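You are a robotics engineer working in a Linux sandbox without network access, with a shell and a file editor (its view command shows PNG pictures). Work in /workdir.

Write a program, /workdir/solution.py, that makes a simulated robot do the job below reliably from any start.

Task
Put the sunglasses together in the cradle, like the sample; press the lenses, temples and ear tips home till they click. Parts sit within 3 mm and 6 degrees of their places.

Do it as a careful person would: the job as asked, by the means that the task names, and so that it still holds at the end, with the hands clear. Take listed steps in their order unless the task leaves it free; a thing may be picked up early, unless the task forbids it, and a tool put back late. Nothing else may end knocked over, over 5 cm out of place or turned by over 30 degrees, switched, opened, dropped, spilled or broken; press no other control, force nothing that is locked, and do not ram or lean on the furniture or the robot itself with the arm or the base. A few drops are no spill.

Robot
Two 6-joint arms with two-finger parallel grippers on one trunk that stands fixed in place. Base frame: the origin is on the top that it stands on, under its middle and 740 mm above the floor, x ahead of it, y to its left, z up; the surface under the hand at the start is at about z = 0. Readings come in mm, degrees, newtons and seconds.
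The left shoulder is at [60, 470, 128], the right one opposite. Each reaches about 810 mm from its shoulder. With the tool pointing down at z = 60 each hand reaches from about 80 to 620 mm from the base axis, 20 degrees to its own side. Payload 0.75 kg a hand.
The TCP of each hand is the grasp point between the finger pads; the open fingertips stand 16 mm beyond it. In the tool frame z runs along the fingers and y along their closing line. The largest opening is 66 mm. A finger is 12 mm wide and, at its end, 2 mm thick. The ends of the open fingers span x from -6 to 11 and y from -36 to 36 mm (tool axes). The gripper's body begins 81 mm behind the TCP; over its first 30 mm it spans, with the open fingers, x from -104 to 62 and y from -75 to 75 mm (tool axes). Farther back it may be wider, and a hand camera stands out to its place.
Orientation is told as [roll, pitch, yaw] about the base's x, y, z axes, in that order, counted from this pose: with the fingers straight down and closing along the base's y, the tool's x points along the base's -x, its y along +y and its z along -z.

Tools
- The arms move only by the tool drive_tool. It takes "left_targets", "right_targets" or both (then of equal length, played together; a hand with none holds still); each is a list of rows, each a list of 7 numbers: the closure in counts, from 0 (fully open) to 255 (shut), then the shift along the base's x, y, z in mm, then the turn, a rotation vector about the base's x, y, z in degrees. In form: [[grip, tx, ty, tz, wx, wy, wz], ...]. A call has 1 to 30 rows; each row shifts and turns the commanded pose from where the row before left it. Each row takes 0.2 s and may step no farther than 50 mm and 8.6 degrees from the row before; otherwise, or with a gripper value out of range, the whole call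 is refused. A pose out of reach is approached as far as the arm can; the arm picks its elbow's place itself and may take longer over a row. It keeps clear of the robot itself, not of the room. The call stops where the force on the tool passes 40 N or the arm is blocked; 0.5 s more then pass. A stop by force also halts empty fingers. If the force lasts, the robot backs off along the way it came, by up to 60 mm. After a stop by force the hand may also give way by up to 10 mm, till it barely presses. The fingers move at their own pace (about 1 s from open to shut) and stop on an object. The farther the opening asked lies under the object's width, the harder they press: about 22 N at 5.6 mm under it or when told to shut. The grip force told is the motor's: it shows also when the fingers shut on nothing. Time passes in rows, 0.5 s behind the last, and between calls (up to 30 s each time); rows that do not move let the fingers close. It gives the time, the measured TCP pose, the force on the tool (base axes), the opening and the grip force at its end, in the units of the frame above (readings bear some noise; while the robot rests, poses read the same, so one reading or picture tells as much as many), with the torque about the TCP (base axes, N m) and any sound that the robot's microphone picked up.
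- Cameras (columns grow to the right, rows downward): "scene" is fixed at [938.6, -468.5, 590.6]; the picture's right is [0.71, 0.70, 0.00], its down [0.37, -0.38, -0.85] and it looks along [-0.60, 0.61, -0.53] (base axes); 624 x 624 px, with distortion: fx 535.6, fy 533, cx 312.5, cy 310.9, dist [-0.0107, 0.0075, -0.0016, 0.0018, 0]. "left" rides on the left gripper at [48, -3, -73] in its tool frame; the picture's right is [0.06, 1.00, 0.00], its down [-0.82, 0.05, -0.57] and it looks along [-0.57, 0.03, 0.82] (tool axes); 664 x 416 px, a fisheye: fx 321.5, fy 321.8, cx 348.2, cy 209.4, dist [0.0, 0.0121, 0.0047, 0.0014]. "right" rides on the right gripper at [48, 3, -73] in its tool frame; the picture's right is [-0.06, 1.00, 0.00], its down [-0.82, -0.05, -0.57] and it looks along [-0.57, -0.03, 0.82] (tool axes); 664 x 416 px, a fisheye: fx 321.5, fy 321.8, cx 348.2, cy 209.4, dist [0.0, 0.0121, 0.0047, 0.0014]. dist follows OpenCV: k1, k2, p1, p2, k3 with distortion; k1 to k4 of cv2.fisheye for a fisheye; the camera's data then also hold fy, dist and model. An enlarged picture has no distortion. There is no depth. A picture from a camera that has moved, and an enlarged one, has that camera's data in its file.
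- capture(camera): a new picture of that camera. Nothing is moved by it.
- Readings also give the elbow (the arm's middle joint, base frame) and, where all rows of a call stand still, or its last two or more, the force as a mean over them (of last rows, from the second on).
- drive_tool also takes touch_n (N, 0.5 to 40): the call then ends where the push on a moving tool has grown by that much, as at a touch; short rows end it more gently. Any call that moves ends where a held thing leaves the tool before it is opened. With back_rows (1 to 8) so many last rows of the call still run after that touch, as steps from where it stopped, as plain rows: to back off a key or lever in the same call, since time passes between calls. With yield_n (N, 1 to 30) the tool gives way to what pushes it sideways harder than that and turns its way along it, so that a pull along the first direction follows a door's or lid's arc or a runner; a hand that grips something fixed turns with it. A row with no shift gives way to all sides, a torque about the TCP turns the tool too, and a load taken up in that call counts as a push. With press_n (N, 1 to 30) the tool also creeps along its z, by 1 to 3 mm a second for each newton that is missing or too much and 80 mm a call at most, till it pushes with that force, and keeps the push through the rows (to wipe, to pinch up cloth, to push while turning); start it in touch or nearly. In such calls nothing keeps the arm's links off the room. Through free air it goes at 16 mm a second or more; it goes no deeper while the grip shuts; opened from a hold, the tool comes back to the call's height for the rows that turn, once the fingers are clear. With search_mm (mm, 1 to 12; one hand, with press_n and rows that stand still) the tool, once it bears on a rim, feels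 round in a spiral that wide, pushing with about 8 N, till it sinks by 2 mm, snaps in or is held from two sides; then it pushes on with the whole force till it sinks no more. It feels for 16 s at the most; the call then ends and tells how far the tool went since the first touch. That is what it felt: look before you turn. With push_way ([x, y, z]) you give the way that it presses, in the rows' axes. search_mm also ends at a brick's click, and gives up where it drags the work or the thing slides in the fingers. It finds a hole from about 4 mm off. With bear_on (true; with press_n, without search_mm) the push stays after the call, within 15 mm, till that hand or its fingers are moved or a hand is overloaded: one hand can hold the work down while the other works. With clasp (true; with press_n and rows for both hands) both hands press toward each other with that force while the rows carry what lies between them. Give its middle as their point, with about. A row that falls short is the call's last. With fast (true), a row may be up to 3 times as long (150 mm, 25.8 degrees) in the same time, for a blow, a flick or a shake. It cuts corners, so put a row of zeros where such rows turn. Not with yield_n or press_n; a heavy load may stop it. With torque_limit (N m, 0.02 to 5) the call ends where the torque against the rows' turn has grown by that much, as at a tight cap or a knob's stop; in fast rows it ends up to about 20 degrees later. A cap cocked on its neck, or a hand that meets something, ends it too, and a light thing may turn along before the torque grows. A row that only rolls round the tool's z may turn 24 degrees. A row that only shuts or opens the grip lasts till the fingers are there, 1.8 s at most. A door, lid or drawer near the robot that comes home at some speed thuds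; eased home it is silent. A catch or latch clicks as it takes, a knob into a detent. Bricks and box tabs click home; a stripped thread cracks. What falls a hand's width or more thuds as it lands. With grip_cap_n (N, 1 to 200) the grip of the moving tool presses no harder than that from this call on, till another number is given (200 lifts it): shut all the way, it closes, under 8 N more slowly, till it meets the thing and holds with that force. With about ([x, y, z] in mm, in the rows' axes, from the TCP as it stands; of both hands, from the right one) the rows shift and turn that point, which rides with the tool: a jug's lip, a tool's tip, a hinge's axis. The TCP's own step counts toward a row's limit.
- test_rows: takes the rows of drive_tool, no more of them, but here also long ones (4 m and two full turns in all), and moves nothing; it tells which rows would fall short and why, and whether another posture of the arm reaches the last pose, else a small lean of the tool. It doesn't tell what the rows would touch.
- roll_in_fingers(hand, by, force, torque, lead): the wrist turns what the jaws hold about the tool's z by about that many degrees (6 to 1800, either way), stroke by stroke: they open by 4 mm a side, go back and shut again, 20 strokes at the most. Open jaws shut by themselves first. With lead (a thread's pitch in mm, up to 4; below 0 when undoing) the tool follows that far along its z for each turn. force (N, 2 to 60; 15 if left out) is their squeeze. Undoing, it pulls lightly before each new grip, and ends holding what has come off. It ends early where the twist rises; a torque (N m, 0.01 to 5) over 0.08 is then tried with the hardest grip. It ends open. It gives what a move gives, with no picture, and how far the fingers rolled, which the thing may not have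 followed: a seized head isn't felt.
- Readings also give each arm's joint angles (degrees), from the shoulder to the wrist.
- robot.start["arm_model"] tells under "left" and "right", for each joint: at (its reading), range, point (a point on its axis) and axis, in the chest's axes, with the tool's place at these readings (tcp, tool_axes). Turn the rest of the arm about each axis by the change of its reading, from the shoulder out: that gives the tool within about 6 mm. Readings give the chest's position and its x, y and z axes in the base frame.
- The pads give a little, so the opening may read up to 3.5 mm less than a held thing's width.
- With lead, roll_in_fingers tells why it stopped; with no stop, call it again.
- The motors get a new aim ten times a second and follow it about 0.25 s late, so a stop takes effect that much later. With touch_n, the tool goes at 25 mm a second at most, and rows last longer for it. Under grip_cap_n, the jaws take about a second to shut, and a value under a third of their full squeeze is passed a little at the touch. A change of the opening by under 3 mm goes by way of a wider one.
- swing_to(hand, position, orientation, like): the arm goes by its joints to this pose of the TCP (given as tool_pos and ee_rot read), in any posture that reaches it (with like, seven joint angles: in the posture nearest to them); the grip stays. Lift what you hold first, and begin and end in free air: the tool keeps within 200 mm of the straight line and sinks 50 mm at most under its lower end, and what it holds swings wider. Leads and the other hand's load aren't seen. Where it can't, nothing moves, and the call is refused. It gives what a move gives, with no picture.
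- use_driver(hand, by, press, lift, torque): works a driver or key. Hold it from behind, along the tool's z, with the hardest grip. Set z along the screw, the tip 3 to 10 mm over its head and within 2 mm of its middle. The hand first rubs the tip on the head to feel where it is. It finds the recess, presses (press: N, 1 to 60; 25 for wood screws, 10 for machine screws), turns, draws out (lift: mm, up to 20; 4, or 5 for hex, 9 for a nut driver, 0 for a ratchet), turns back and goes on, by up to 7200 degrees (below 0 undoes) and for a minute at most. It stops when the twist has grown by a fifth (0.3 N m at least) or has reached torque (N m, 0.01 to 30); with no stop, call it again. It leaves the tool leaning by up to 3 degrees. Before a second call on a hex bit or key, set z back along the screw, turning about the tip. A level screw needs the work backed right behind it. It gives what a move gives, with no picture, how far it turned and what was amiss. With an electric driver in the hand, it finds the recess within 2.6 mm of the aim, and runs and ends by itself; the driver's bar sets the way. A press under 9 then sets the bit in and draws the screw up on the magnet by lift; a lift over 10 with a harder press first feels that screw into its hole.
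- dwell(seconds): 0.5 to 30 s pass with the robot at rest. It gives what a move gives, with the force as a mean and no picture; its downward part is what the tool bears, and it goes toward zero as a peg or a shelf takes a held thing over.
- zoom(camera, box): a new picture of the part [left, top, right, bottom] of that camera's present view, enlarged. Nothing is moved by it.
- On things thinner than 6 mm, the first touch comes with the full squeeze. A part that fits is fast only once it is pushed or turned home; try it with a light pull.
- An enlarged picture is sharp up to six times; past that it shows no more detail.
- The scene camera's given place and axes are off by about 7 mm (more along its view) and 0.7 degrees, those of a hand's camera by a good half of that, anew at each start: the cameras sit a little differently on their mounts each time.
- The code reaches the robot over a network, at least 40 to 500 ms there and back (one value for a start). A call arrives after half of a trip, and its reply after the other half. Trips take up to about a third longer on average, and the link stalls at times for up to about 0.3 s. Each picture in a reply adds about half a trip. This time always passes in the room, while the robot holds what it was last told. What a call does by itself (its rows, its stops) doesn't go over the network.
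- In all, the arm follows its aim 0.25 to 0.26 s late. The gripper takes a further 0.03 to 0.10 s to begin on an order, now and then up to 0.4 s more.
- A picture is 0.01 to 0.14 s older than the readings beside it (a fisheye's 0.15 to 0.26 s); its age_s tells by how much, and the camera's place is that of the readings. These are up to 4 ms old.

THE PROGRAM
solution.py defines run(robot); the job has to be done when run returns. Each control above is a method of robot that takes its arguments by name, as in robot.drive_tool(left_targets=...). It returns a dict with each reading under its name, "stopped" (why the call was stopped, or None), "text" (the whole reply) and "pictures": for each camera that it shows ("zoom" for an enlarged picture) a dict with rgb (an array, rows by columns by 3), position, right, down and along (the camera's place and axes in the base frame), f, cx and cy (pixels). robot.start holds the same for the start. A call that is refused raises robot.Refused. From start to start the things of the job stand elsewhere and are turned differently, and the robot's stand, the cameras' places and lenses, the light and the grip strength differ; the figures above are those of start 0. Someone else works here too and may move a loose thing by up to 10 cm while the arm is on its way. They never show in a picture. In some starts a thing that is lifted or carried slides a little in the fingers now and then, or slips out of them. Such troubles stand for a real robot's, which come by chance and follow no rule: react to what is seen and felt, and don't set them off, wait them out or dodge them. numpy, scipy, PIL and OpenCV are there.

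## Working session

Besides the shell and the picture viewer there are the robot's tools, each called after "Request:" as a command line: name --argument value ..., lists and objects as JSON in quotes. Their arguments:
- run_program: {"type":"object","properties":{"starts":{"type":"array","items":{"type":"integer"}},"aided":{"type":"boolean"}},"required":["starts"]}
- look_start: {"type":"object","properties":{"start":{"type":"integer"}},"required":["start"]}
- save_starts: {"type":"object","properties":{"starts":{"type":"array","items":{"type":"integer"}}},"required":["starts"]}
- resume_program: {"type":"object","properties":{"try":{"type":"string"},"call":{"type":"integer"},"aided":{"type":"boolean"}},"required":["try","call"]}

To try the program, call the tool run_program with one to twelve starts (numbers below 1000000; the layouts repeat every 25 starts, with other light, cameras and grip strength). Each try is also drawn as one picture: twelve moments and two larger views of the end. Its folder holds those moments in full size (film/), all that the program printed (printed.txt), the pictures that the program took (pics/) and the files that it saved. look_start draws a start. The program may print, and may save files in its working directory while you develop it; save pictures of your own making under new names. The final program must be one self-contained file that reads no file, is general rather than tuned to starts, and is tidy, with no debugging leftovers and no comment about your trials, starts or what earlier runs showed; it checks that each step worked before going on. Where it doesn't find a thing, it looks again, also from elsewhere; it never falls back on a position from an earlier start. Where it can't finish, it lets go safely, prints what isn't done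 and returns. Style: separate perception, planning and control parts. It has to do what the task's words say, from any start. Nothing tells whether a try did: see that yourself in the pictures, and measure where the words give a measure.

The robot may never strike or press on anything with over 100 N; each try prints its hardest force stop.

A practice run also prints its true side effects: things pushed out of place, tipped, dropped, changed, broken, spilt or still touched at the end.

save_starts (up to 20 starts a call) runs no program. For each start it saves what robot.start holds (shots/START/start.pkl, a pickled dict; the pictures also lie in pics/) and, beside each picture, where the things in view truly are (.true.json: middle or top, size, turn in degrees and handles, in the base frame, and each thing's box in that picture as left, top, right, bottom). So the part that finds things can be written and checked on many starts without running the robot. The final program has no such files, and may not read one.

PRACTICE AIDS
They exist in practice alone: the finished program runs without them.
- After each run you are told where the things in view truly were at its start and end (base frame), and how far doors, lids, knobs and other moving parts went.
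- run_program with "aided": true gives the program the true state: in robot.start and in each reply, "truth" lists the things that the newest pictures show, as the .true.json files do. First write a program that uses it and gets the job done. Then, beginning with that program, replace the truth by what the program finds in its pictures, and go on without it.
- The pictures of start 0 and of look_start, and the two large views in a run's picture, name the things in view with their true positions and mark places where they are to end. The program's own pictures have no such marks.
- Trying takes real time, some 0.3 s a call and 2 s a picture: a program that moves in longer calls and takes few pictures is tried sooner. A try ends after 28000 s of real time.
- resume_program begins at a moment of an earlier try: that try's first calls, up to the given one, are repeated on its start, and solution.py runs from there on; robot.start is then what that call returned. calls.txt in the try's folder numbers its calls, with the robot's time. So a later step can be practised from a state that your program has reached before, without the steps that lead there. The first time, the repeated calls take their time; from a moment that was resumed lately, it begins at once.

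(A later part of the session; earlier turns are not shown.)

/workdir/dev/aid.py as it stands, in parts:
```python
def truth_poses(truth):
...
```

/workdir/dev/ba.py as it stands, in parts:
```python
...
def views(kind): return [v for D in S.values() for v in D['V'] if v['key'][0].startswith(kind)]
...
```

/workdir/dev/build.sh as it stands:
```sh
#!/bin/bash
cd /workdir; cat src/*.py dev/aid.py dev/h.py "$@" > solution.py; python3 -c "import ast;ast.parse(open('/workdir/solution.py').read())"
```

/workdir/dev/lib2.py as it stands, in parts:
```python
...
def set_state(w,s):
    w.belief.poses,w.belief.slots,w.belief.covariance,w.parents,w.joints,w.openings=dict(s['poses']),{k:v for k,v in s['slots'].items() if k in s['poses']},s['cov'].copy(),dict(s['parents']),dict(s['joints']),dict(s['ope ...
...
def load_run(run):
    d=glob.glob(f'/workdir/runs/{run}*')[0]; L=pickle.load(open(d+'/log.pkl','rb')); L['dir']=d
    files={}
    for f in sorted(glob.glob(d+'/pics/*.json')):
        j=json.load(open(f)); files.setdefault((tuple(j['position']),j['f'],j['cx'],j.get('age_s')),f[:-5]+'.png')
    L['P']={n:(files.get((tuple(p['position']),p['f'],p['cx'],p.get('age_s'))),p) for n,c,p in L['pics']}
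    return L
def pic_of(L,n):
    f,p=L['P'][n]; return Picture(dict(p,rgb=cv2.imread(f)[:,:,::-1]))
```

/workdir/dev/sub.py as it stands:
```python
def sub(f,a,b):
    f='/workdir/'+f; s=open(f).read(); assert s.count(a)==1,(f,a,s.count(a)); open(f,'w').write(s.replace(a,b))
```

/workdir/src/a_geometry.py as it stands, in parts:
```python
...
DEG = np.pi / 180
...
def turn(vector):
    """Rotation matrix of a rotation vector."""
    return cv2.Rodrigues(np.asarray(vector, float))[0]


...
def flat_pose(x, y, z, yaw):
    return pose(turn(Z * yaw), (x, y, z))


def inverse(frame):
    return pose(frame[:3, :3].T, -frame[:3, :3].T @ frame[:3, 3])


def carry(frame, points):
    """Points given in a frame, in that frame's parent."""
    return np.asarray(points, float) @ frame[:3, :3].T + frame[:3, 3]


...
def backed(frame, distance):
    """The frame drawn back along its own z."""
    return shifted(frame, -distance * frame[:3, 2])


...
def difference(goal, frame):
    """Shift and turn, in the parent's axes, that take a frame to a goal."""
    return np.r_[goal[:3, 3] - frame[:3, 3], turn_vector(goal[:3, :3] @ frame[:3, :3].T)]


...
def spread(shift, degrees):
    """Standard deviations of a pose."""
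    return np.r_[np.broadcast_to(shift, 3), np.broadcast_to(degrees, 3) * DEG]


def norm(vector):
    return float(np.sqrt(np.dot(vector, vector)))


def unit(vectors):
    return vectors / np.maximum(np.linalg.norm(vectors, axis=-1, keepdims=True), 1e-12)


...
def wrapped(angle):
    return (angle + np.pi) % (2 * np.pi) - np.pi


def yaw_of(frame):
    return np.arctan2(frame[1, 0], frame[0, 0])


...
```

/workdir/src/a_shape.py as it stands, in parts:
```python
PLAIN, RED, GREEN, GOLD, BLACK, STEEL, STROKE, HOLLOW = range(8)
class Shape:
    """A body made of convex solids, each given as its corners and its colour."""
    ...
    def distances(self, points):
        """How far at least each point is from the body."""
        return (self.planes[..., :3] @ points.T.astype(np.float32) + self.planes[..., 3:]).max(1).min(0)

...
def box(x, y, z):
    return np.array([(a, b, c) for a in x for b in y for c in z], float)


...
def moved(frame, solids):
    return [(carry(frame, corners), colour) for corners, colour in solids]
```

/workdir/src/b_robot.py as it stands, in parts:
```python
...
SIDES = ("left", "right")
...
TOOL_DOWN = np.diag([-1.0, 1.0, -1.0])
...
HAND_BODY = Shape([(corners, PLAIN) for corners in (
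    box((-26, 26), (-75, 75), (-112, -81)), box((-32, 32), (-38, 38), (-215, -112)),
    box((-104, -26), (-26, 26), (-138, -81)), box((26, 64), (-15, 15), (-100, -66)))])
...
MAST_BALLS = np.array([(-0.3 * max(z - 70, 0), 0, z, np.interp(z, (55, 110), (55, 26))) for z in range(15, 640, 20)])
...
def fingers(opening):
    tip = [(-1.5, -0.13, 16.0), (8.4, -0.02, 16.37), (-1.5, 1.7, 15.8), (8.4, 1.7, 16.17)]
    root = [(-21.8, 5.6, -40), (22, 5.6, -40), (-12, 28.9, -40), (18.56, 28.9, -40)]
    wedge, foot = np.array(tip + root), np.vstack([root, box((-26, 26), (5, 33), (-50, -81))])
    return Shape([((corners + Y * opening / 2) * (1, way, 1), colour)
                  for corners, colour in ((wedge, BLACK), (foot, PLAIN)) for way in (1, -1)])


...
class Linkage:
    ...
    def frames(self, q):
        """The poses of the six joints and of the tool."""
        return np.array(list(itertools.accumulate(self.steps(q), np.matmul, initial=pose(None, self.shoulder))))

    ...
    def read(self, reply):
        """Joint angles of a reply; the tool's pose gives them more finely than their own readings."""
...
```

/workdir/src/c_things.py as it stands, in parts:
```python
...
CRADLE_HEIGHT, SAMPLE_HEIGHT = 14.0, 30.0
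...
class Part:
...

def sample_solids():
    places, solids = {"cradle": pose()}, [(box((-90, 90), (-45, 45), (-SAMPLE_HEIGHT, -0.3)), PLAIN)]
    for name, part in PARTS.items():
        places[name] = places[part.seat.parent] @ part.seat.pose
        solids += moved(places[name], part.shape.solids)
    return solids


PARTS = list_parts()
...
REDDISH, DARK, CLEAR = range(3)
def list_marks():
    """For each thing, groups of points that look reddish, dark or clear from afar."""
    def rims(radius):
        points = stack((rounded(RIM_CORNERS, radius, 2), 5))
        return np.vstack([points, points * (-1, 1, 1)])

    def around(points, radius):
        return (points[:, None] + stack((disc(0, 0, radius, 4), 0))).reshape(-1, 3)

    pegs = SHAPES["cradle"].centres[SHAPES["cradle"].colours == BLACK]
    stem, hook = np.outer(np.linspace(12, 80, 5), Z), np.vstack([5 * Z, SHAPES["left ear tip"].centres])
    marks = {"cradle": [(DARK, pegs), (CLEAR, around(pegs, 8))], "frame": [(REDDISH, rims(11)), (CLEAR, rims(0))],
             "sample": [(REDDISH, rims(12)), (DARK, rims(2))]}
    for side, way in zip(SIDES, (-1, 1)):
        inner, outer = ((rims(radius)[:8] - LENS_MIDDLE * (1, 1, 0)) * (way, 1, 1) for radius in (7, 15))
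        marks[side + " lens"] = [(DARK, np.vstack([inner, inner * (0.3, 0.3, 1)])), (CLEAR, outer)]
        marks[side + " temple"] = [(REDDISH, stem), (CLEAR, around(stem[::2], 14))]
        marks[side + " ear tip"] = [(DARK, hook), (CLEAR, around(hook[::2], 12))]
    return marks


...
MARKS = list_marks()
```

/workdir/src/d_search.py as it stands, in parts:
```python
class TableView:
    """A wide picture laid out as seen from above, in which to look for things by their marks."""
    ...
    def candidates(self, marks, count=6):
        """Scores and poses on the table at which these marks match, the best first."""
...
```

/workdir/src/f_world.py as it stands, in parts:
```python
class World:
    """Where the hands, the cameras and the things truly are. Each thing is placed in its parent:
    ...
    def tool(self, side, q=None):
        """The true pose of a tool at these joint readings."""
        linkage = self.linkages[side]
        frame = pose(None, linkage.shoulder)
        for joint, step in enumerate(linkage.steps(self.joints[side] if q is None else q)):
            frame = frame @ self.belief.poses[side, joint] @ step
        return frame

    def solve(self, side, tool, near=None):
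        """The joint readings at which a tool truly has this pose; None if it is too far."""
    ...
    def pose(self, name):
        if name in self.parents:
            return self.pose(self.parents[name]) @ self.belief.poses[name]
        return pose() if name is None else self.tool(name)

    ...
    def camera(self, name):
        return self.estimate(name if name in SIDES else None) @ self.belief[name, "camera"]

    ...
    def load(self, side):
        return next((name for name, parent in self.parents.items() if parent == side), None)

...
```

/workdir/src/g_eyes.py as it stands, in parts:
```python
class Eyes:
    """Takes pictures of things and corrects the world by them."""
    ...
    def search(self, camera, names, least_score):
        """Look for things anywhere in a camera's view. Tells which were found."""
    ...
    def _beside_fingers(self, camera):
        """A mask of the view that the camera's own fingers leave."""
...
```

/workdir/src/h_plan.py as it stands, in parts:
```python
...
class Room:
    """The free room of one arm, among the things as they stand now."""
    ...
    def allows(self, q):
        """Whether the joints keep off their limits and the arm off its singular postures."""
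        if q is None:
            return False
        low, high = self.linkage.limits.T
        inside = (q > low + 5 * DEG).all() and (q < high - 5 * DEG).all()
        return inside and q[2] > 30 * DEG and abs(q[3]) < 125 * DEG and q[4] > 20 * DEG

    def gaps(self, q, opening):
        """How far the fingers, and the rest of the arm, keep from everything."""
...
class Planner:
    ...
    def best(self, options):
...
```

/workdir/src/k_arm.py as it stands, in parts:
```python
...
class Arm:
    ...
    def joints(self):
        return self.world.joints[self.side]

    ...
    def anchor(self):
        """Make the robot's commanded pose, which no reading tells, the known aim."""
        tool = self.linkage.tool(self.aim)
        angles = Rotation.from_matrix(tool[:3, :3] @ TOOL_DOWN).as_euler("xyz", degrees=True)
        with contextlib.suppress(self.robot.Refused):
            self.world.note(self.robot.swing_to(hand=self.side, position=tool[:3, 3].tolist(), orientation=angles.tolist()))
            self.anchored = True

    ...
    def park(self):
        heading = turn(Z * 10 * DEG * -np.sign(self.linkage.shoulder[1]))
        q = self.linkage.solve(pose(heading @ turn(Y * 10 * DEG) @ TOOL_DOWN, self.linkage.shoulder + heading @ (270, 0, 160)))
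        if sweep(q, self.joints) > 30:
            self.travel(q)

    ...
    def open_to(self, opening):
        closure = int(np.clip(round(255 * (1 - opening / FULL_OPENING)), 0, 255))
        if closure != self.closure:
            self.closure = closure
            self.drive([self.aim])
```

View /tmp/m.jpg

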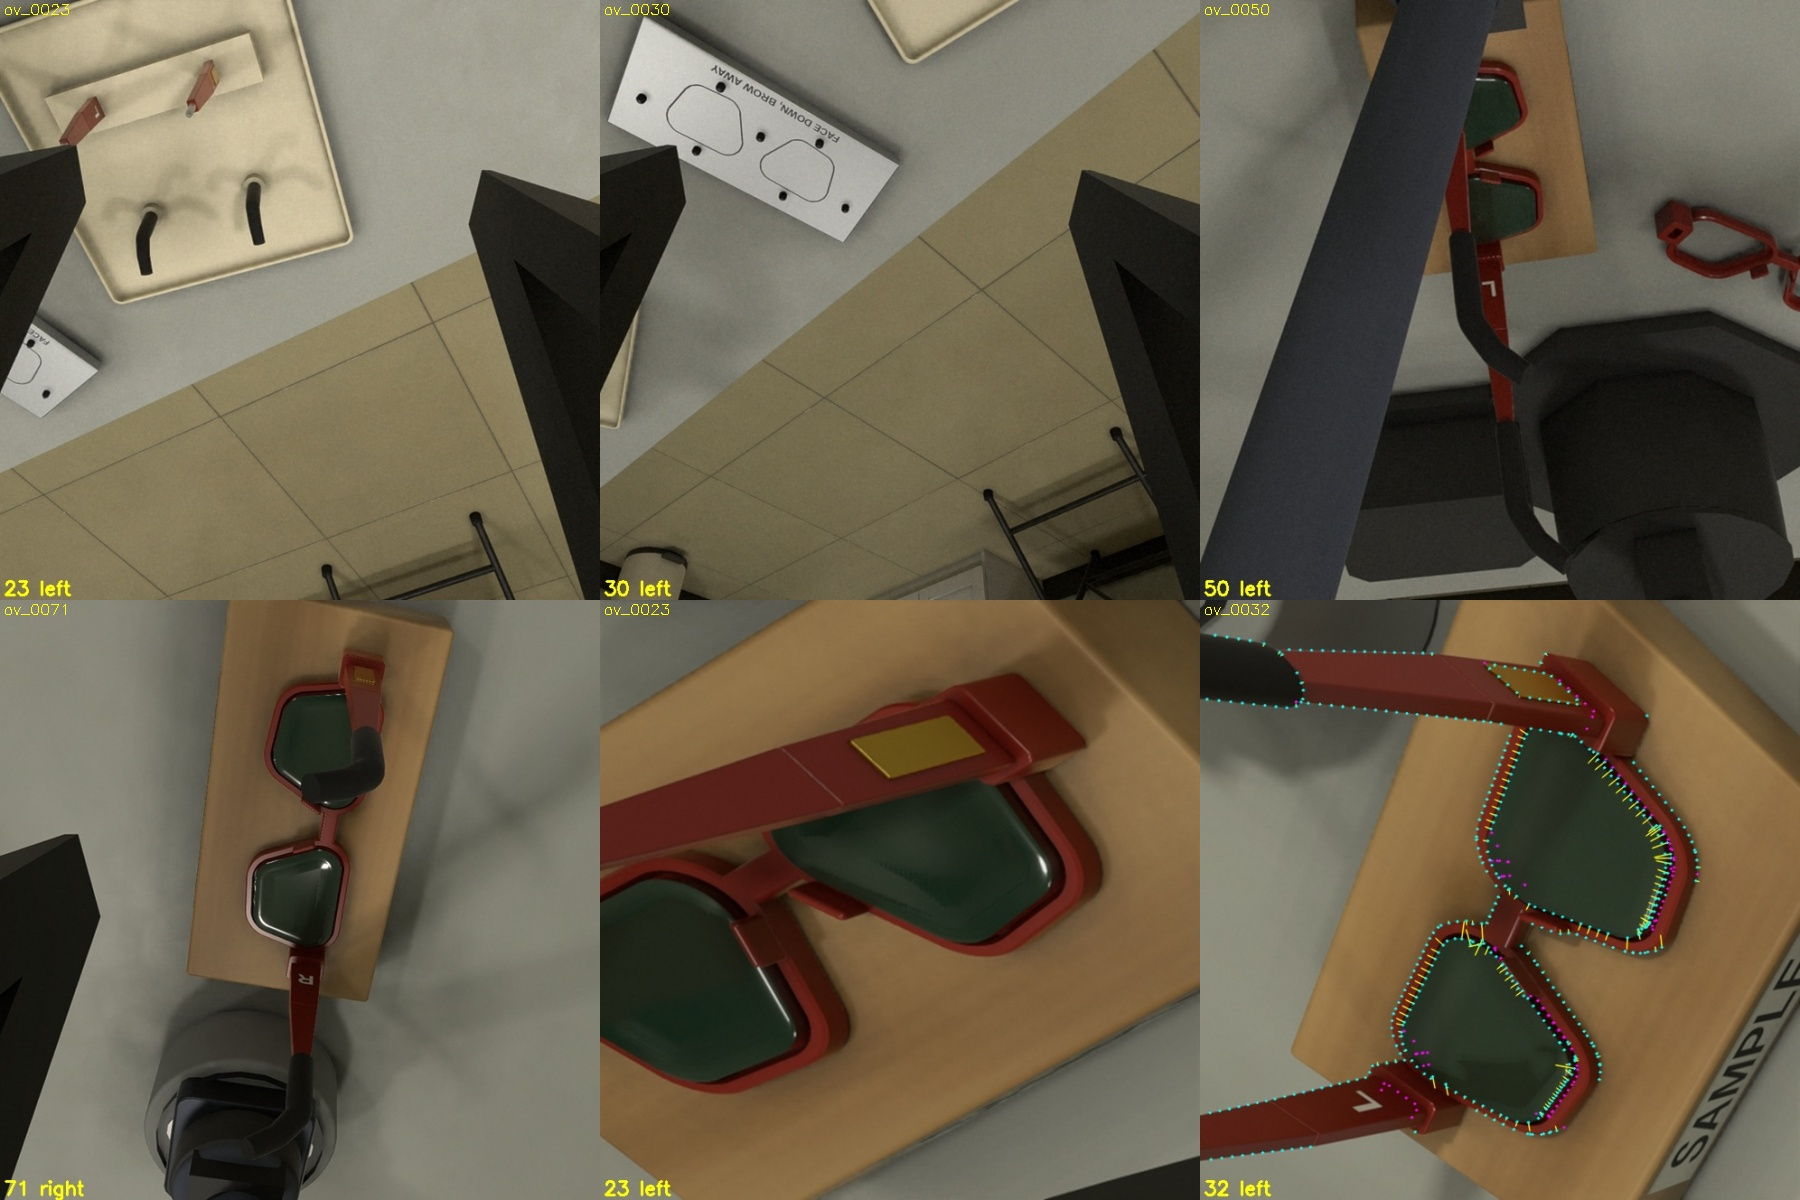

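View /workdir/runs/018_start1/film.png

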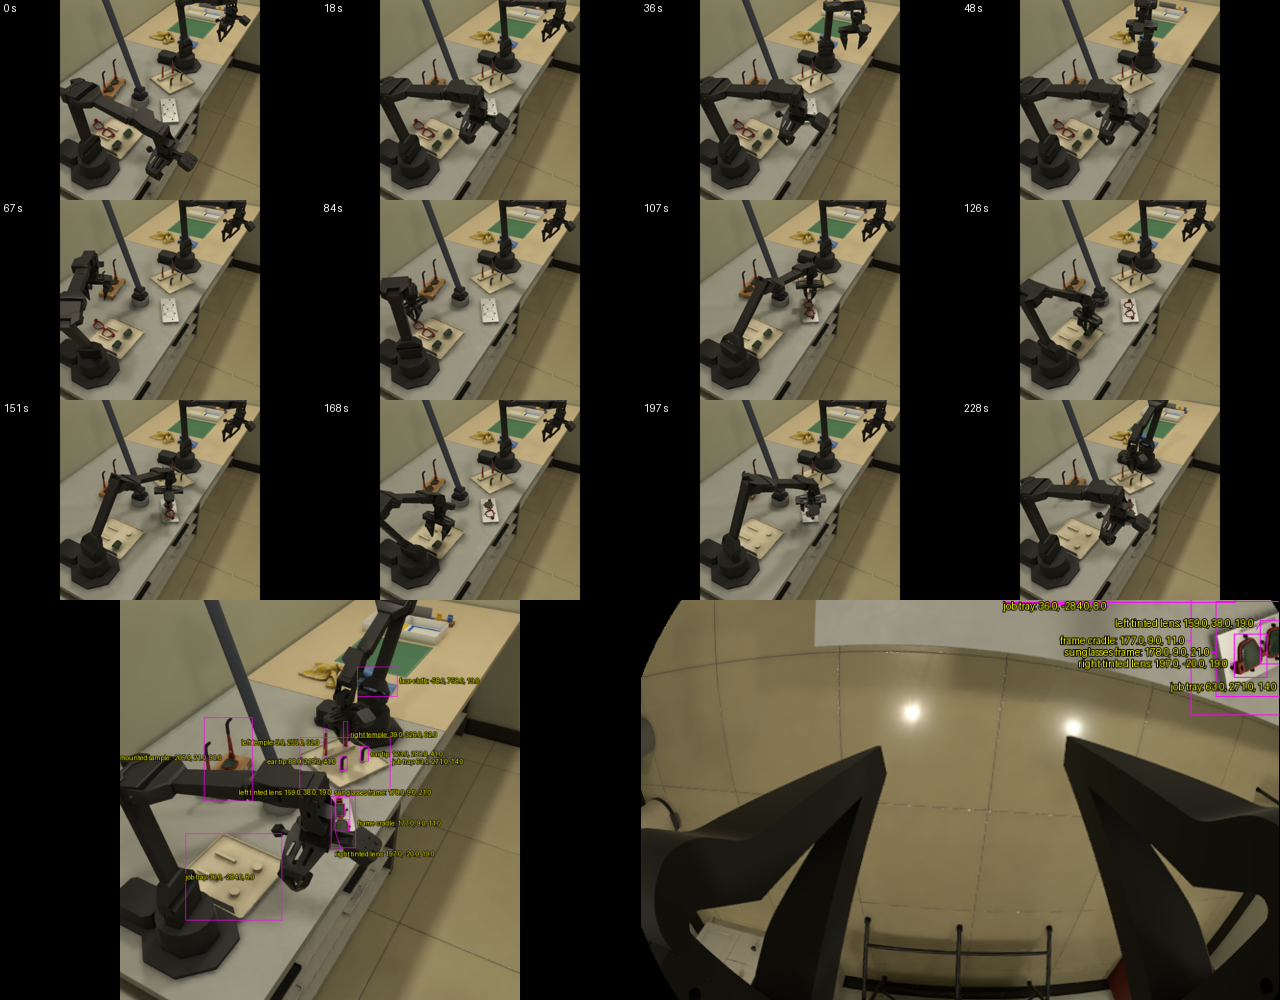

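```bash
cd /workdir; python3 - <<'E'
exec(open('/workdir/dev/sub.py').read())
sub('src/c_things.py','''def sample_solids():
    places, solids = {"cradle": pose()}, [(box((-90, 90), (-45, 45), (-SAMPLE_HEIGHT, -0.3)), PLAIN)]
    for name, part in PARTS.items():
        places[name] = places[part.seat.parent] @ part.seat.pose
        solids += moved(places[name], part.shape.solids)
    return solids
''','''def assembled(name):
    """A part's pose in the finished glasses."""
    return assembled(PARTS[name].seat.parent) @ PARTS[name].seat.pose if name in PARTS else pose()


def sample_solids():
    solids = [solid for name, part in PARTS.items() for solid in moved(assembled(name), part.shape.solids)]
    stand = box((-90, 90), (-45, 45), (-SAMPLE_HEIGHT, -0.3))
    return [(corners, PLAIN if colour == GREEN else colour) for corners, colour in solids] + [(stand, PLAIN)]
''')
sub('src/c_things.py','''    marks = {"cradle": [(DARK, pegs), (CLEAR, around(pegs, 8))], "frame": [(REDDISH, rims(11)), (CLEAR, rims(0))],
             "sample": [(REDDISH, rims(12)), (DARK, rims(2))]}
''','''    stems, hooks = (np.vstack([carry(assembled(f"{side} {kind}"), points) for side in SIDES])
                    for kind, points in (("temple", stem[1:]), ("ear tip", hook)))
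    marks = {"cradle": [(DARK, pegs), (CLEAR, around(pegs, 8))], "frame": [(REDDISH, rims(11)), (CLEAR, rims(0))],
             "sample": [(REDDISH, rims(12)), (DARK, rims(2)), (REDDISH, stems), (DARK, hooks)]}
''')
E
cat > /tmp/q2.py <<'E'
exec(open('/workdir/dev/lib2.py').read())
class R: pass
def rep(w,e,cam,pic,T,tag):
    v=TableView(pic,w.camera(cam).pose,e._beside_fingers(cam))
    marks=[(k,p+Z*30) for k,p in MARKS['sample']]
    c=v.candidates(marks)[:3]
    loc=carry(inverse(w.camera(cam).pose),T[:3,3])
    print(tag,cam,'ang',round(np.arccos(unit(loc)[2])/DEG),' | '.join(f'{s:.2f} d{norm(F[:2,3]-T[:2,3]):.0f} y{wrapped(yaw_of(F)-yaw_of(T))/DEG:.0f}' for s,F in c))
for run,st in (('017',19),('018_start4',4),('018_start12',12),('018_start1/',1)):
    L=load_run(run.rstrip('/') if run[-1]!='/' else run[:-1]+'/../018_start1/.'[:0]) if run[-1]!='/' else None
    if L is None:
        import glob as g; o=g.glob; g.glob=lambda p:[x for x in o(p) if 'start12' not in x]; L=load_run('018_start1'); g.glob=o
    T=truth_poses(pickle.load(open(f'/workdir/shots/{st}/truth.pkl','rb'))).get('sample',flat_pose(-205,21,30,100*DEG))
    w=World(L['start']); r=R(); r.start=L['start']; e=Eyes(r,w)
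    for s in L['studies']:
        if s.get('search'):
            set_state(w,s['state']); rep(w,e,s['camera'],pic_of(L,s['n']),T,f"{run} {s['n']}")
for st in range(25):
    S=pickle.load(open(f'/workdir/shots/{st}/start.pkl','rb')); T=truth_poses(pickle.load(open(f'/workdir/shots/{st}/truth.pkl','rb'))).get('sample',flat_pose(-205,21,30,100*DEG))
    w=World(S); r=R(); r.start=S; e=Eyes(r,w)
    rep(w,e,'scene',e.views['scene'],T,f'{st} {T[:2,3]} R{np.round(S["right_tool_pos"])} L{np.round(S["left_tool_pos"])}')
E
sed -i "s#d=glob.glob(f'/workdir/runs/{run}\*')\[0\]#d=sorted(glob.glob(f'/workdir/runs/{run}*'))[0]#" dev/lib2.py; python3 /tmp/q2.py
```

```text
017 21 left ang 41 0.82 d14 y-2 | 0.71 d22 y178 | 0.42 d16 y154
017 30 left ang 55 0.05 d341 y-2 | 0.04 d255 y-110 | 0.04 d246 y106
017 35 left ang 36 0.35 d8 y-2 | 0.31 d6 y178 | 0.30 d58 y-56
017 40 left ang 26 0.82 d4 y-2 | 0.54 d9 y178 | 0.31 d71 y-8
017 47 left ang 15 0.73 d4 y-2 | 0.59 d4 y172 | 0.23 d12 y-26
017 50 left ang 21 0.29 d6 y4 | 0.29 d6 y-176 | 0.24 d19 y166
017 54 right ang 50 0.14 d10 y-14 | 0.12 d24 y148 | 0.12 d25 y-8
017 57 right ang 46 0.67 d35 y-2 | 0.48 d34 y178 | 0.44 d37 y-8
017 60 right ang 37 0.16 d325 y76 | 0.13 d322 y-122 | 0.13 d308 y94
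017 63 right ang 19 0.77 d11 y-2 | 0.60 d14 y178 | 0.45 d16 y154
017 66 right ang 30 0.45 d29 y-20 | 0.45 d20 y154 | 0.37 d64 y148
017 69 right ang 25 0.46 d16 y-2 | 0.43 d13 y178 | 0.35 d33 y-32
018_start4 21 left ang 48 0.75 d75 y5 | 0.55 d53 y179 | 0.51 d79 y173
018_start4 30 left ang 49 0.92 d9 y5 | 0.70 d9 y179 | 0.46 d9 y23
018_start4 37 left ang 35 0.29 d72 y-79 | 0.22 d11 y-19 | 0.22 d62 y-55
018_start4 42 left ang 15 0.76 d9 y5 | 0.48 d12 y179 | 0.36 d24 y179
018_start12 21 left ang 58 0.17 d51 y155 | 0.15 d74 y-43 | 0.14 d41 y-37
018_start12 28 left ang 57 0.57 d14 y-1 | 0.52 d8 y179 | 0.35 d13 y-157
018_start12 35 left ang 47 0.17 d137 y167 | 0.17 d110 y-1 | 0.16 d137 y-7
018_start12 40 left ang 29 0.22 d199 y179 | 0.21 d165 y149 | 0.18 d151 y-49
018_start12 45 left ang 38 0.23 d146 y155 | 0.20 d152 y-13 | 0.19 d155 y179
018_start12 48 left ang 22 0.81 d10 y-1 | 0.57 d4 y173 | 0.54 d41 y179
018_start12 54 right ang 54 0.22 d54 y-145 | 0.21 d47 y11 | 0.19 d84 y-175
018_start12 57 right ang 68 0.01 d859 y41 | 0.01 d860 y5 | 0.01 d649 y-139
018_start12 60 right ang 50 0.25 d110 y-169 | 0.24 d58 y-133 | 0.23 d39 y5
018_start12 63 right ang 38 0.35 d33 y-1 | 0.30 d26 y-175 | 0.30 d47 y53
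018_start12 66 right ang 30 0.34 d34 y179 | 0.31 d36 y-1 | 0.25 d44 y83
018_start12 69 right ang 10 0.82 d35 y-1 | 0.71 d28 y-175 | 0.36 d66 y-1
018_start1/ 21 left ang 70 0.13 d220 y158 | 0.13 d300 y-88 | 0.12 d232 y-22
018_start1/ 28 left ang 77 0.22 d376 y170 | 0.20 d363 y-46 | 0.20 d387 y-4
018_start1/ 37 left ang 63 0.20 d43 y140 | 0.18 d51 y-52 | 0.16 d16 y122
018_start1/ 40 left ang 49 0.87 d18 y-4 | 0.70 d15 y-178 | 0.49 d15 y20
018_start1/ 45 left ang 49 0.42 d16 y2 | 0.37 d15 y-178 | 0.29 d14 y-22
0 [ 93. 150.] R[286.  -3. 210.] L[306. 286. 291.] scene ang 9 0.77 d4 y-1 | 0.72 d15 y179 | 0.57 d38 y-175
1 [-205.   21.] R[ 394. -470.  202.] L[313. 381. 308.] scene ang 11 0.89 d18 y2 | 0.65 d21 y-178 | 0.37 d26 y-154
2 [-205.   21.] R[ 333. -113.  212.] L[326. 137. 212.] scene ang 20 0.92 d68 y-16 | 0.79 d67 y164 | 0.46 d66 y134
3 [ 56. 162.] R[287.  -9. 210.] L[324. 265. 274.] scene ang 13 0.92 d31 y0 | 0.76 d34 y-180 | 0.42 d31 y150
4 [111. -45.] R[ 334. -108.  212.] L[284. 211. 288.] scene ang 16 0.90 d3 y-1 | 0.75 d18 y179 | 0.51 d33 y179
5 [  63. -175.] R[ 320. -149.  273.] L[316. 160. 263.] scene ang 17 0.90 d3 y-3 | 0.69 d17 y177 | 0.45 d7 y-159
6 [395. -73.] R[ 370. -193.  212.] L[322. 146. 212.] scene ang 17 0.92 d8 y-3 | 0.76 d19 y-177 | 0.45 d22 y21
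7 [ 131. -144.] R[ 331. -119.  212.] L[357. 217. 213.] scene ang 15 0.95 d16 y1 | 0.81 d7 y-179 | 0.51 d64 y-137
8 [  61. -186.] R[ 268. -101.  213.] L[366. 200. 212.] scene ang 7 0.91 d20 y-4 | 0.71 d19 y176 | 0.58 d26 y152
9 [401. -38.] R[ 340. -243.  214.] L[340.  94. 212.] scene ang 8 0.89 d17 y0 | 0.76 d9 y-180 | 0.41 d20 y-150
10 [112. 154.] R[351. -27. 208.] L[375. 335. 213.] scene ang 13 0.75 d16 y3 | 0.63 d7 y-177 | 0.36 d38 y27
11 [158.  61.] R[ 371. -191.  213.] L[316. 161. 278.] scene ang 17 0.86 d9 y-4 | 0.70 d6 y-178 | 0.54 d2 y20
12 [  -4. -173.] R[341. -86. 211.] L[316. 158. 284.] scene ang 11 0.92 d32 y-1 | 0.73 d44 y179 | 0.43 d33 y179
13 [149. 100.] R[ 333. -111.  211.] L[370. 193. 213.] scene ang 14 0.83 d22 y0 | 0.70 d29 y-180 | 0.43 d21 y156
14 [  79. -184.] R[ 323. -140.  212.] L[331. 124. 258.] scene ang 12 0.93 d42 y4 | 0.68 d39 y-176 | 0.44 d49 y-152
15 [112.  37.] R[ 331. -121.  212.] L[378. 177. 212.] scene ang 12 0.93 d11 y2 | 0.80 d8 y176 | 0.52 d19 y158
16 [ 115. -198.] R[341. -84. 212.] L[357. 216. 213.] scene ang 12 0.92 d9 y-1 | 0.75 d12 y179 | 0.38 d41 y179
17 [394. -99.] R[ 307. -423.  318.] L[288. -10. 214.] scene ang 9 0.92 d32 y-1 | 0.75 d45 y179 | 0.48 d89 y-145
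18 [-205.   21.] R[287. -14. 211.] L[350. 385. 286.] scene ang 9 0.87 d72 y32 | 0.69 d59 y-154 | 0.46 d56 y8
19 [117. 160.] R[337. -98. 211.] L[314. 163. 244.] scene ang 12 0.93 d9 y-2 | 0.77 d5 y178 | 0.46 d33 y178
20 [-205.   21.] R[343. -76. 211.] L[400. 304. 213.] scene ang 17 0.71 d48 y-28 | 0.59 d35 y152 | 0.43 d69 y-52
21 [179. 112.] R[ 331. -118.  212.] L[374. 187. 212.] scene ang 3 0.92 d18 y3 | 0.68 d21 y-177 | 0.40 d18 y-177
22 [-205.   21.] R[273. -93. 261.] L[360. 212. 212.] scene ang 8 0.36 d76 y-28 | 0.31 d81 y158 | 0.22 d258 y170
23 [-205.   21.] R[ 340. -494.  303.] L[394. 470. 202.] scene ang 15 0.93 d612 y-166 | 0.72 d623 y14 | 0.42 d592 y14
24 [-205.   21.] R[284. -44. 257.] L[361. 258. 213.] scene ang 11 0.94 d23 y-28 | 0.76 d33 y152 | 0.39 d22 y176
```

```bash
cd /workdir; cat > dev/x3.py <<'E'
def main(j):
    w=j.world; rng=np.random.default_rng(1); out=[]
    for a in j.arms.values():
        a.aim=a.aim-np.array([0,3*DEG,0,0,0,0]); a.anchor()
    for a in j.arms.values(): a.park()
    a=j.arms['left']; a.open_to(24); K=a.linkage; room=Room(w,'left',other_arm=False)
    t0=time.time()
    while len(out)<500 and time.time()-t0<400:
        own=len(out)%3>0
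        if own:
            ang=rng.uniform(-130,0)*DEG; r=rng.uniform(100,230); p=np.r_[K.shoulder[:2]+r*np.array([np.cos(ang),np.sin(ang)]),15]
        else:
            ang=rng.uniform(-30,130)*DEG; r=rng.uniform(50,170); p=np.r_[r*np.cos(ang),r*np.sin(ang),15]
        T=pose(turn(Z*rng.uniform(-np.pi,np.pi))@turn(Y*rng.uniform(-35,35)*DEG)@TOOL_DOWN,p)
        ph=[K.solve(backed(T,d)) for d in (200,100,0)]
        if not all(room.allows(q) for q in ph) or min(room.gaps(ph[0],24))<25 or min(min(room.gaps(q,24)[1],room.gaps(q,24)[0]+100) for q in ph)>40: continue
        Ts=[K.tool(q) for q in np.linspace(a.aim,ph[0],6)]+[backed(T,d) for d in np.arange(192,-1,-8)]
        rows=[[a.closure,*(difference(B,A)/spread(1,1)).tolist()] for A,B in zip(Ts,Ts[1:])]
        try: r=j.robot.r.test_rows(left_targets=rows)
        except j.robot.Refused as e: print(e); continue
        out.append((own,Ts[1:],r['text']))
        if len(out)<8: print(r['text'][:400])
    print(len(out)); pickle.dump(out,open('probe.pkl','wb'))
E
dev/build.sh dev/x3.py
```

```text
(no output)
```

Request:
run_program --starts '[1]' --aided true

```text
start 1: the program ran to its end; ended at 154 s after 505 calls; force stops 0; side effects: none; picture: runs/019_start1/film.png
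truly, at the start (base frame, mm): frame cradle middle [177.0, 9.0, 11.0], turned -57.0 degrees; sunglasses frame middle [-46.0, -279.0, 17.0], turned -14.0 degrees; left tinted lens middle [82.0, -241.0, 19.0], turned 88.0 degrees; right tinted lens middle [79.0, -330.0, 19.0], turned 88.0 degrees; left temple middle [5.0, 255.0, 62.0], turned 65.0 degrees; right temple middle [39.0, 326.0, 62.0], turned 65.0 degrees; ear tip middle [88.0, 215.0, 41.0], turned 65.0 degrees; ear tip middle [123.0, 288.0, 41.0], turned 65.0 degrees; job tray middle [63.0, 271.0, 14.0], turned 65.0 degrees; job tray middle [36.0, -284.0, 8.0], turned 88.0 degrees
truly, at the end (base frame, mm): frame cradle middle [177.0, 9.0, 11.0], turned -57.0 degrees; sunglasses frame middle [-46.0, -279.0, 17.0], turned -14.0 degrees; left tinted lens middle [82.0, -241.0, 19.0], turned 88.0 degrees; right tinted lens middle [79.0, -330.0, 19.0], turned 88.0 degrees; left temple middle [5.0, 255.0, 62.0], turned 65.0 degrees; right temple middle [39.0, 326.0, 62.0], turned 65.0 degrees; ear tip middle [88.0, 215.0, 41.0], turned 65.0 degrees; ear tip middle [123.0, 288.0, 41.0], turned 65.0 degrees; job tray middle [63.0, 271.0, 14.0], turned 65.0 degrees; job tray middle [36.0, -284.0, 8.0], turned 88.0 degrees
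left hand would fall short: row 30 (row 30: the arm would meet the robot's body; short by 6.0 mm and 0.0 degrees; no clear posture reaches the last pose from here; it does with the tool turned by [-14.0, 4.0, 1.0] degrees about the base axes)
left hand would fall short: row 20, 21, 22, 23, 24, 25, 26, 27, 28, 29, 30 (row 20: the arm would meet the robot's body; short by 6.0 mm and 0.0 degrees; no clear posture reaches the last pose from here)
left hand would fall short: row 23, 24, 25, 26, 27, 28, 29, 30 (row 23: the arm would meet the robot's body; short by 10.0 mm and 0.0 degrees; no clear posture reaches the last pose from here; it does with the tool turned by [29.0, -9.0, 0.0] degrees about the base axes)
left hand would fall short: row 29, 30 (row 29: the arm would meet the robot's body; short by 5.0 mm and 0.0 degrees; no clear posture reaches the last pose from here; it does with the tool turned by [-12.0, 1.0, 8.0] degrees about the base axes)
every row is in reach
every row is in reach
every row is in reach
500
END mounted 0 calls 5 real 270 cpu 3
```

```bash
cd /workdir; cat > /tmp/q3.py <<'E'
exec(open('/workdir/dev/lib2.py').read())
L=load_run('019'); P=pickle.load(open(L['dir']+'/probe.pkl','rb')); w=World(L['start']); K=w.linkages['left']; room=Room(w,'left',other_arm=False); room.rear=-999
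import collections
print(collections.Counter(re.sub(r'[-\d.]+','',t.split('(')[1].split(';')[0]) if '(' in t else t for _,_,t in P))
B=[];F=[]
for own,Ts,t in P:
    m=re.search(r'\(row (\d+): the arm would meet.*?short by ([\d.]+)',t)
    if m:
        i=int(m[1])-1
        if i>5: B.append((own,backed(Ts[i],float(m[2])))); F+=[(own,T) for T in Ts[4:i-2]]
    elif 'every' in t: F+=[(own,T) for T in Ts[4:-1]]
pickle.dump((B,F),open('/tmp/bf.pkl','wb'))
def parts(T):
    q=K.solve(T); joints=K.frames(q)[:,:3,3]
    own = np.c_[np.vstack([joints[0] - np.outer((100, 55), Z), np.linspace(joints[1], joints[2], 7)[:5]]),(85, 62, 42, 35, 28, 28, 28)]
    balls=np.vstack([own,MAST_BALLS]); loc=carry(inverse(T),balls[:,:3])
    D=np.array([Shape([s]).distances(loc)-balls[:,3] for s in fingers(24).solids+HAND_BODY.solids])
    i=np.unravel_index(D.argmin(),D.shape); return round(float(D.min())),int(i[0]),int(i[1])
for o in (True,False):
    r=[parts(T) for own,T in B if own==o]; print(o,len(r))
    g=collections.defaultdict(list)
    for d,a,b in r: g[a,b].append(d)
    for k in sorted(g): print(k,sorted(g[k]))
E
python3 /tmp/q3.py
```

```text
Counter({'every row is in reach': 284, "row : the arm would meet the robot's body": 215, 'row : joint  at its end ': 1})
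True 171
(0, 0) [-5, 1, 1, 10, 10, 11, 12, 13, 15, 15, 18, 22, 23, 23, 26]
(1, 0) [-7, -2, 2, 6, 9, 11, 11, 13, 14, 24]
(1, 2) [2, 13]
(2, 0) [26]
(2, 2) [4]
(3, 2) [-3]
(4, 0) [-12, -5, -4, -4, -4, -4, -3, -3, -2, -2, -1, 0, 0, 1, 1, 2, 4, 4, 6, 8, 9, 10, 12, 12, 13, 13, 14, 16, 23, 26, 29]
(4, 1) [-2, 2, 4, 4, 5, 8, 9, 9, 10, 10, 11, 14, 16, 19, 21, 27]
(4, 2) [-8, -6, -6, -5, -3, -2, 1, 4, 6, 7, 9, 9, 10, 11, 11, 12, 12, 13, 13, 13, 13, 13, 14, 14, 15, 17, 17, 17, 17, 18, 18, 19, 19, 19, 21, 32, 32]
(4, 3) [16, 20, 21, 24, 26]
(5, 0) [12]
(6, 0) [-25, -20, -16, -5, 2]
(6, 1) [-22, -20, -12, -6, -5, 5]
(6, 2) [-17, -12, -8, 1, 6, 7, 7, 8, 9]
(6, 3) [-20, 2, 7, 10]
(7, 0) [-20, -11, -11, -7, 4, 5, 7, 14, 20, 21, 30, 36]
(7, 1) [-4, 1, 3, 16]
(7, 2) [-11, -4, -4, -3, 7, 7, 11, 12, 12, 19, 21]
False 43
(0, 7) [-8, -8, -1]
(0, 9) [-14, -10, -10, -10, -10, -9, -4, -4]
(1, 7) [-12, -7]
(1, 9) [-19, -16, -12, -12, -10, -10]
(1, 15) [-10]
(2, 9) [-15, -14]
(3, 9) [-19, -13, -11, -10]
(4, 10) [-17, -15, -14]
(4, 11) [-14, -10, -8, -4]
(4, 12) [-4, -1]
(4, 13) [-12, -7]
(4, 14) [-7]
(6, 10) [-19]
(6, 13) [-9]
(6, 16) [-9]
(7, 10) [-13]
(7, 11) [-12]
```

```bash
cd /workdir; cat > /tmp/q4.py <<'E'
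exec(open('/workdir/dev/lib2.py').read())
from scipy.optimize import least_squares
L=load_run('019'); w=World(L['start']); K=w.linkages['left']; B,F=pickle.load(open('/tmp/bf.pkl','rb'))
B=np.array([T for o,T in B if o]); F=np.array([T for o,T in F if o])[::9]
print(K.shoulder,len(B),len(F))
def pre(Ts):
    fr=np.array([K.frames(K.solve(T)) for T in Ts]); return np.array([inverse(T) for T in Ts]),fr
PB,PF=pre(B),pre(F)
def boxd(p,lo,hi):
    d=np.maximum(lo-p,p-hi); return np.linalg.norm(np.maximum(d,0),axis=-1)+np.minimum(d.max(-1),0) if EX else d.max(-1)
fs=fingers(24)
def gap(x,P,detail=False):
    Ti,fr=P; n=len(Ti); balls=[]
    for z,r in x[:6].reshape(-1,2): balls.append((np.tile(np.r_[K.shoulder[:2],z],(n,1)),r))
    for s in (1,-1): balls.append((fr[:,1,:3,:3]@np.array([x[6],s*x[7],x[8]])+K.shoulder,x[9]))
    for t in (.2,.35,.5): balls.append((fr[:,1,:3,3]*(1-t)+fr[:,2,:3,3]*t,x[10]))
    h=x[11:]; boxes=[((h[0],-h[2],h[3]),(h[1],h[2],h[4])),((-32,-38,-215),(32,38,-112)),((h[5],-h[6],-138),(-26,h[6],h[7])),((26,-h[9],-100),(h[8],h[9],h[10]))]
    D=[]
    for c,r in balls:
        p=np.einsum('nab,nb->na',Ti[:,:3,:3],c)+Ti[:,:3,3]
        D.append([fs.distances(p)-r]+[boxd(p,np.array(a),np.array(b))-r for a,b in boxes])
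    D=np.array(D)
    return D if detail else D.min((0,1))
x0=np.array([0,100,40,85,80,70, 0,20,0,50, 40, -26,26,75,-112,-81,-104,26,-81,64,15,-66.])
for EX,wt in ((0,100),(0,.1),(1,.1)):
    W=np.r_[np.full(11,.03),np.full(11,wt)]; best=None
    for k in range(6):
        r=least_squares(lambda x:np.r_[gap(x,PB),np.minimum(gap(x,PF),0),W*(x-x0)],x0+np.random.normal(0,8,len(x0))*(W<1),loss='soft_l1',f_scale=4,diff_step=1e-2,max_nfev=40)
        if best is None or r.cost<best.cost: best=r
    g=gap(best.x,PB); print(best.x.round(),np.percentile(g,[0,5,25,50,75,95,100]).round(),np.percentile(gap(best.x,PF),[0,1,5]).round())
E
python3 /tmp/q4.py
```

```text
[ 60. 470. 128.] 171 756
[ -14.  101.   41.   78.   93.   55.   82.   11.   40.   -4.   42.  -26.   26.   75. -112.  -81. -104.   26.  -81.   64.   15.  -66.] [-27. -14.  -3.   1.   5.  14.  32.] [-14.  -4.   3.]
[ -13.  101.   35.   78.   97.   59.    1.   22.    3.   42.   54.  -30.   38.   80. -112.  -82.  -90.   21. -100.   70.   10.  -70.] [-20. -14.  -3.   0.   5.  12.  25.] [-13.  -4.   3.]
[  -7.   90.   63.   78.  112.   51.   84.   22.  -75.   35.   46.  -14.    6.   84. -112.  -68. -109.    7. -102.   78.   -8.  -71.] [-10.  -7.  -2.  -0.   3.   7.  14.] [-5.  0.  9.]
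```

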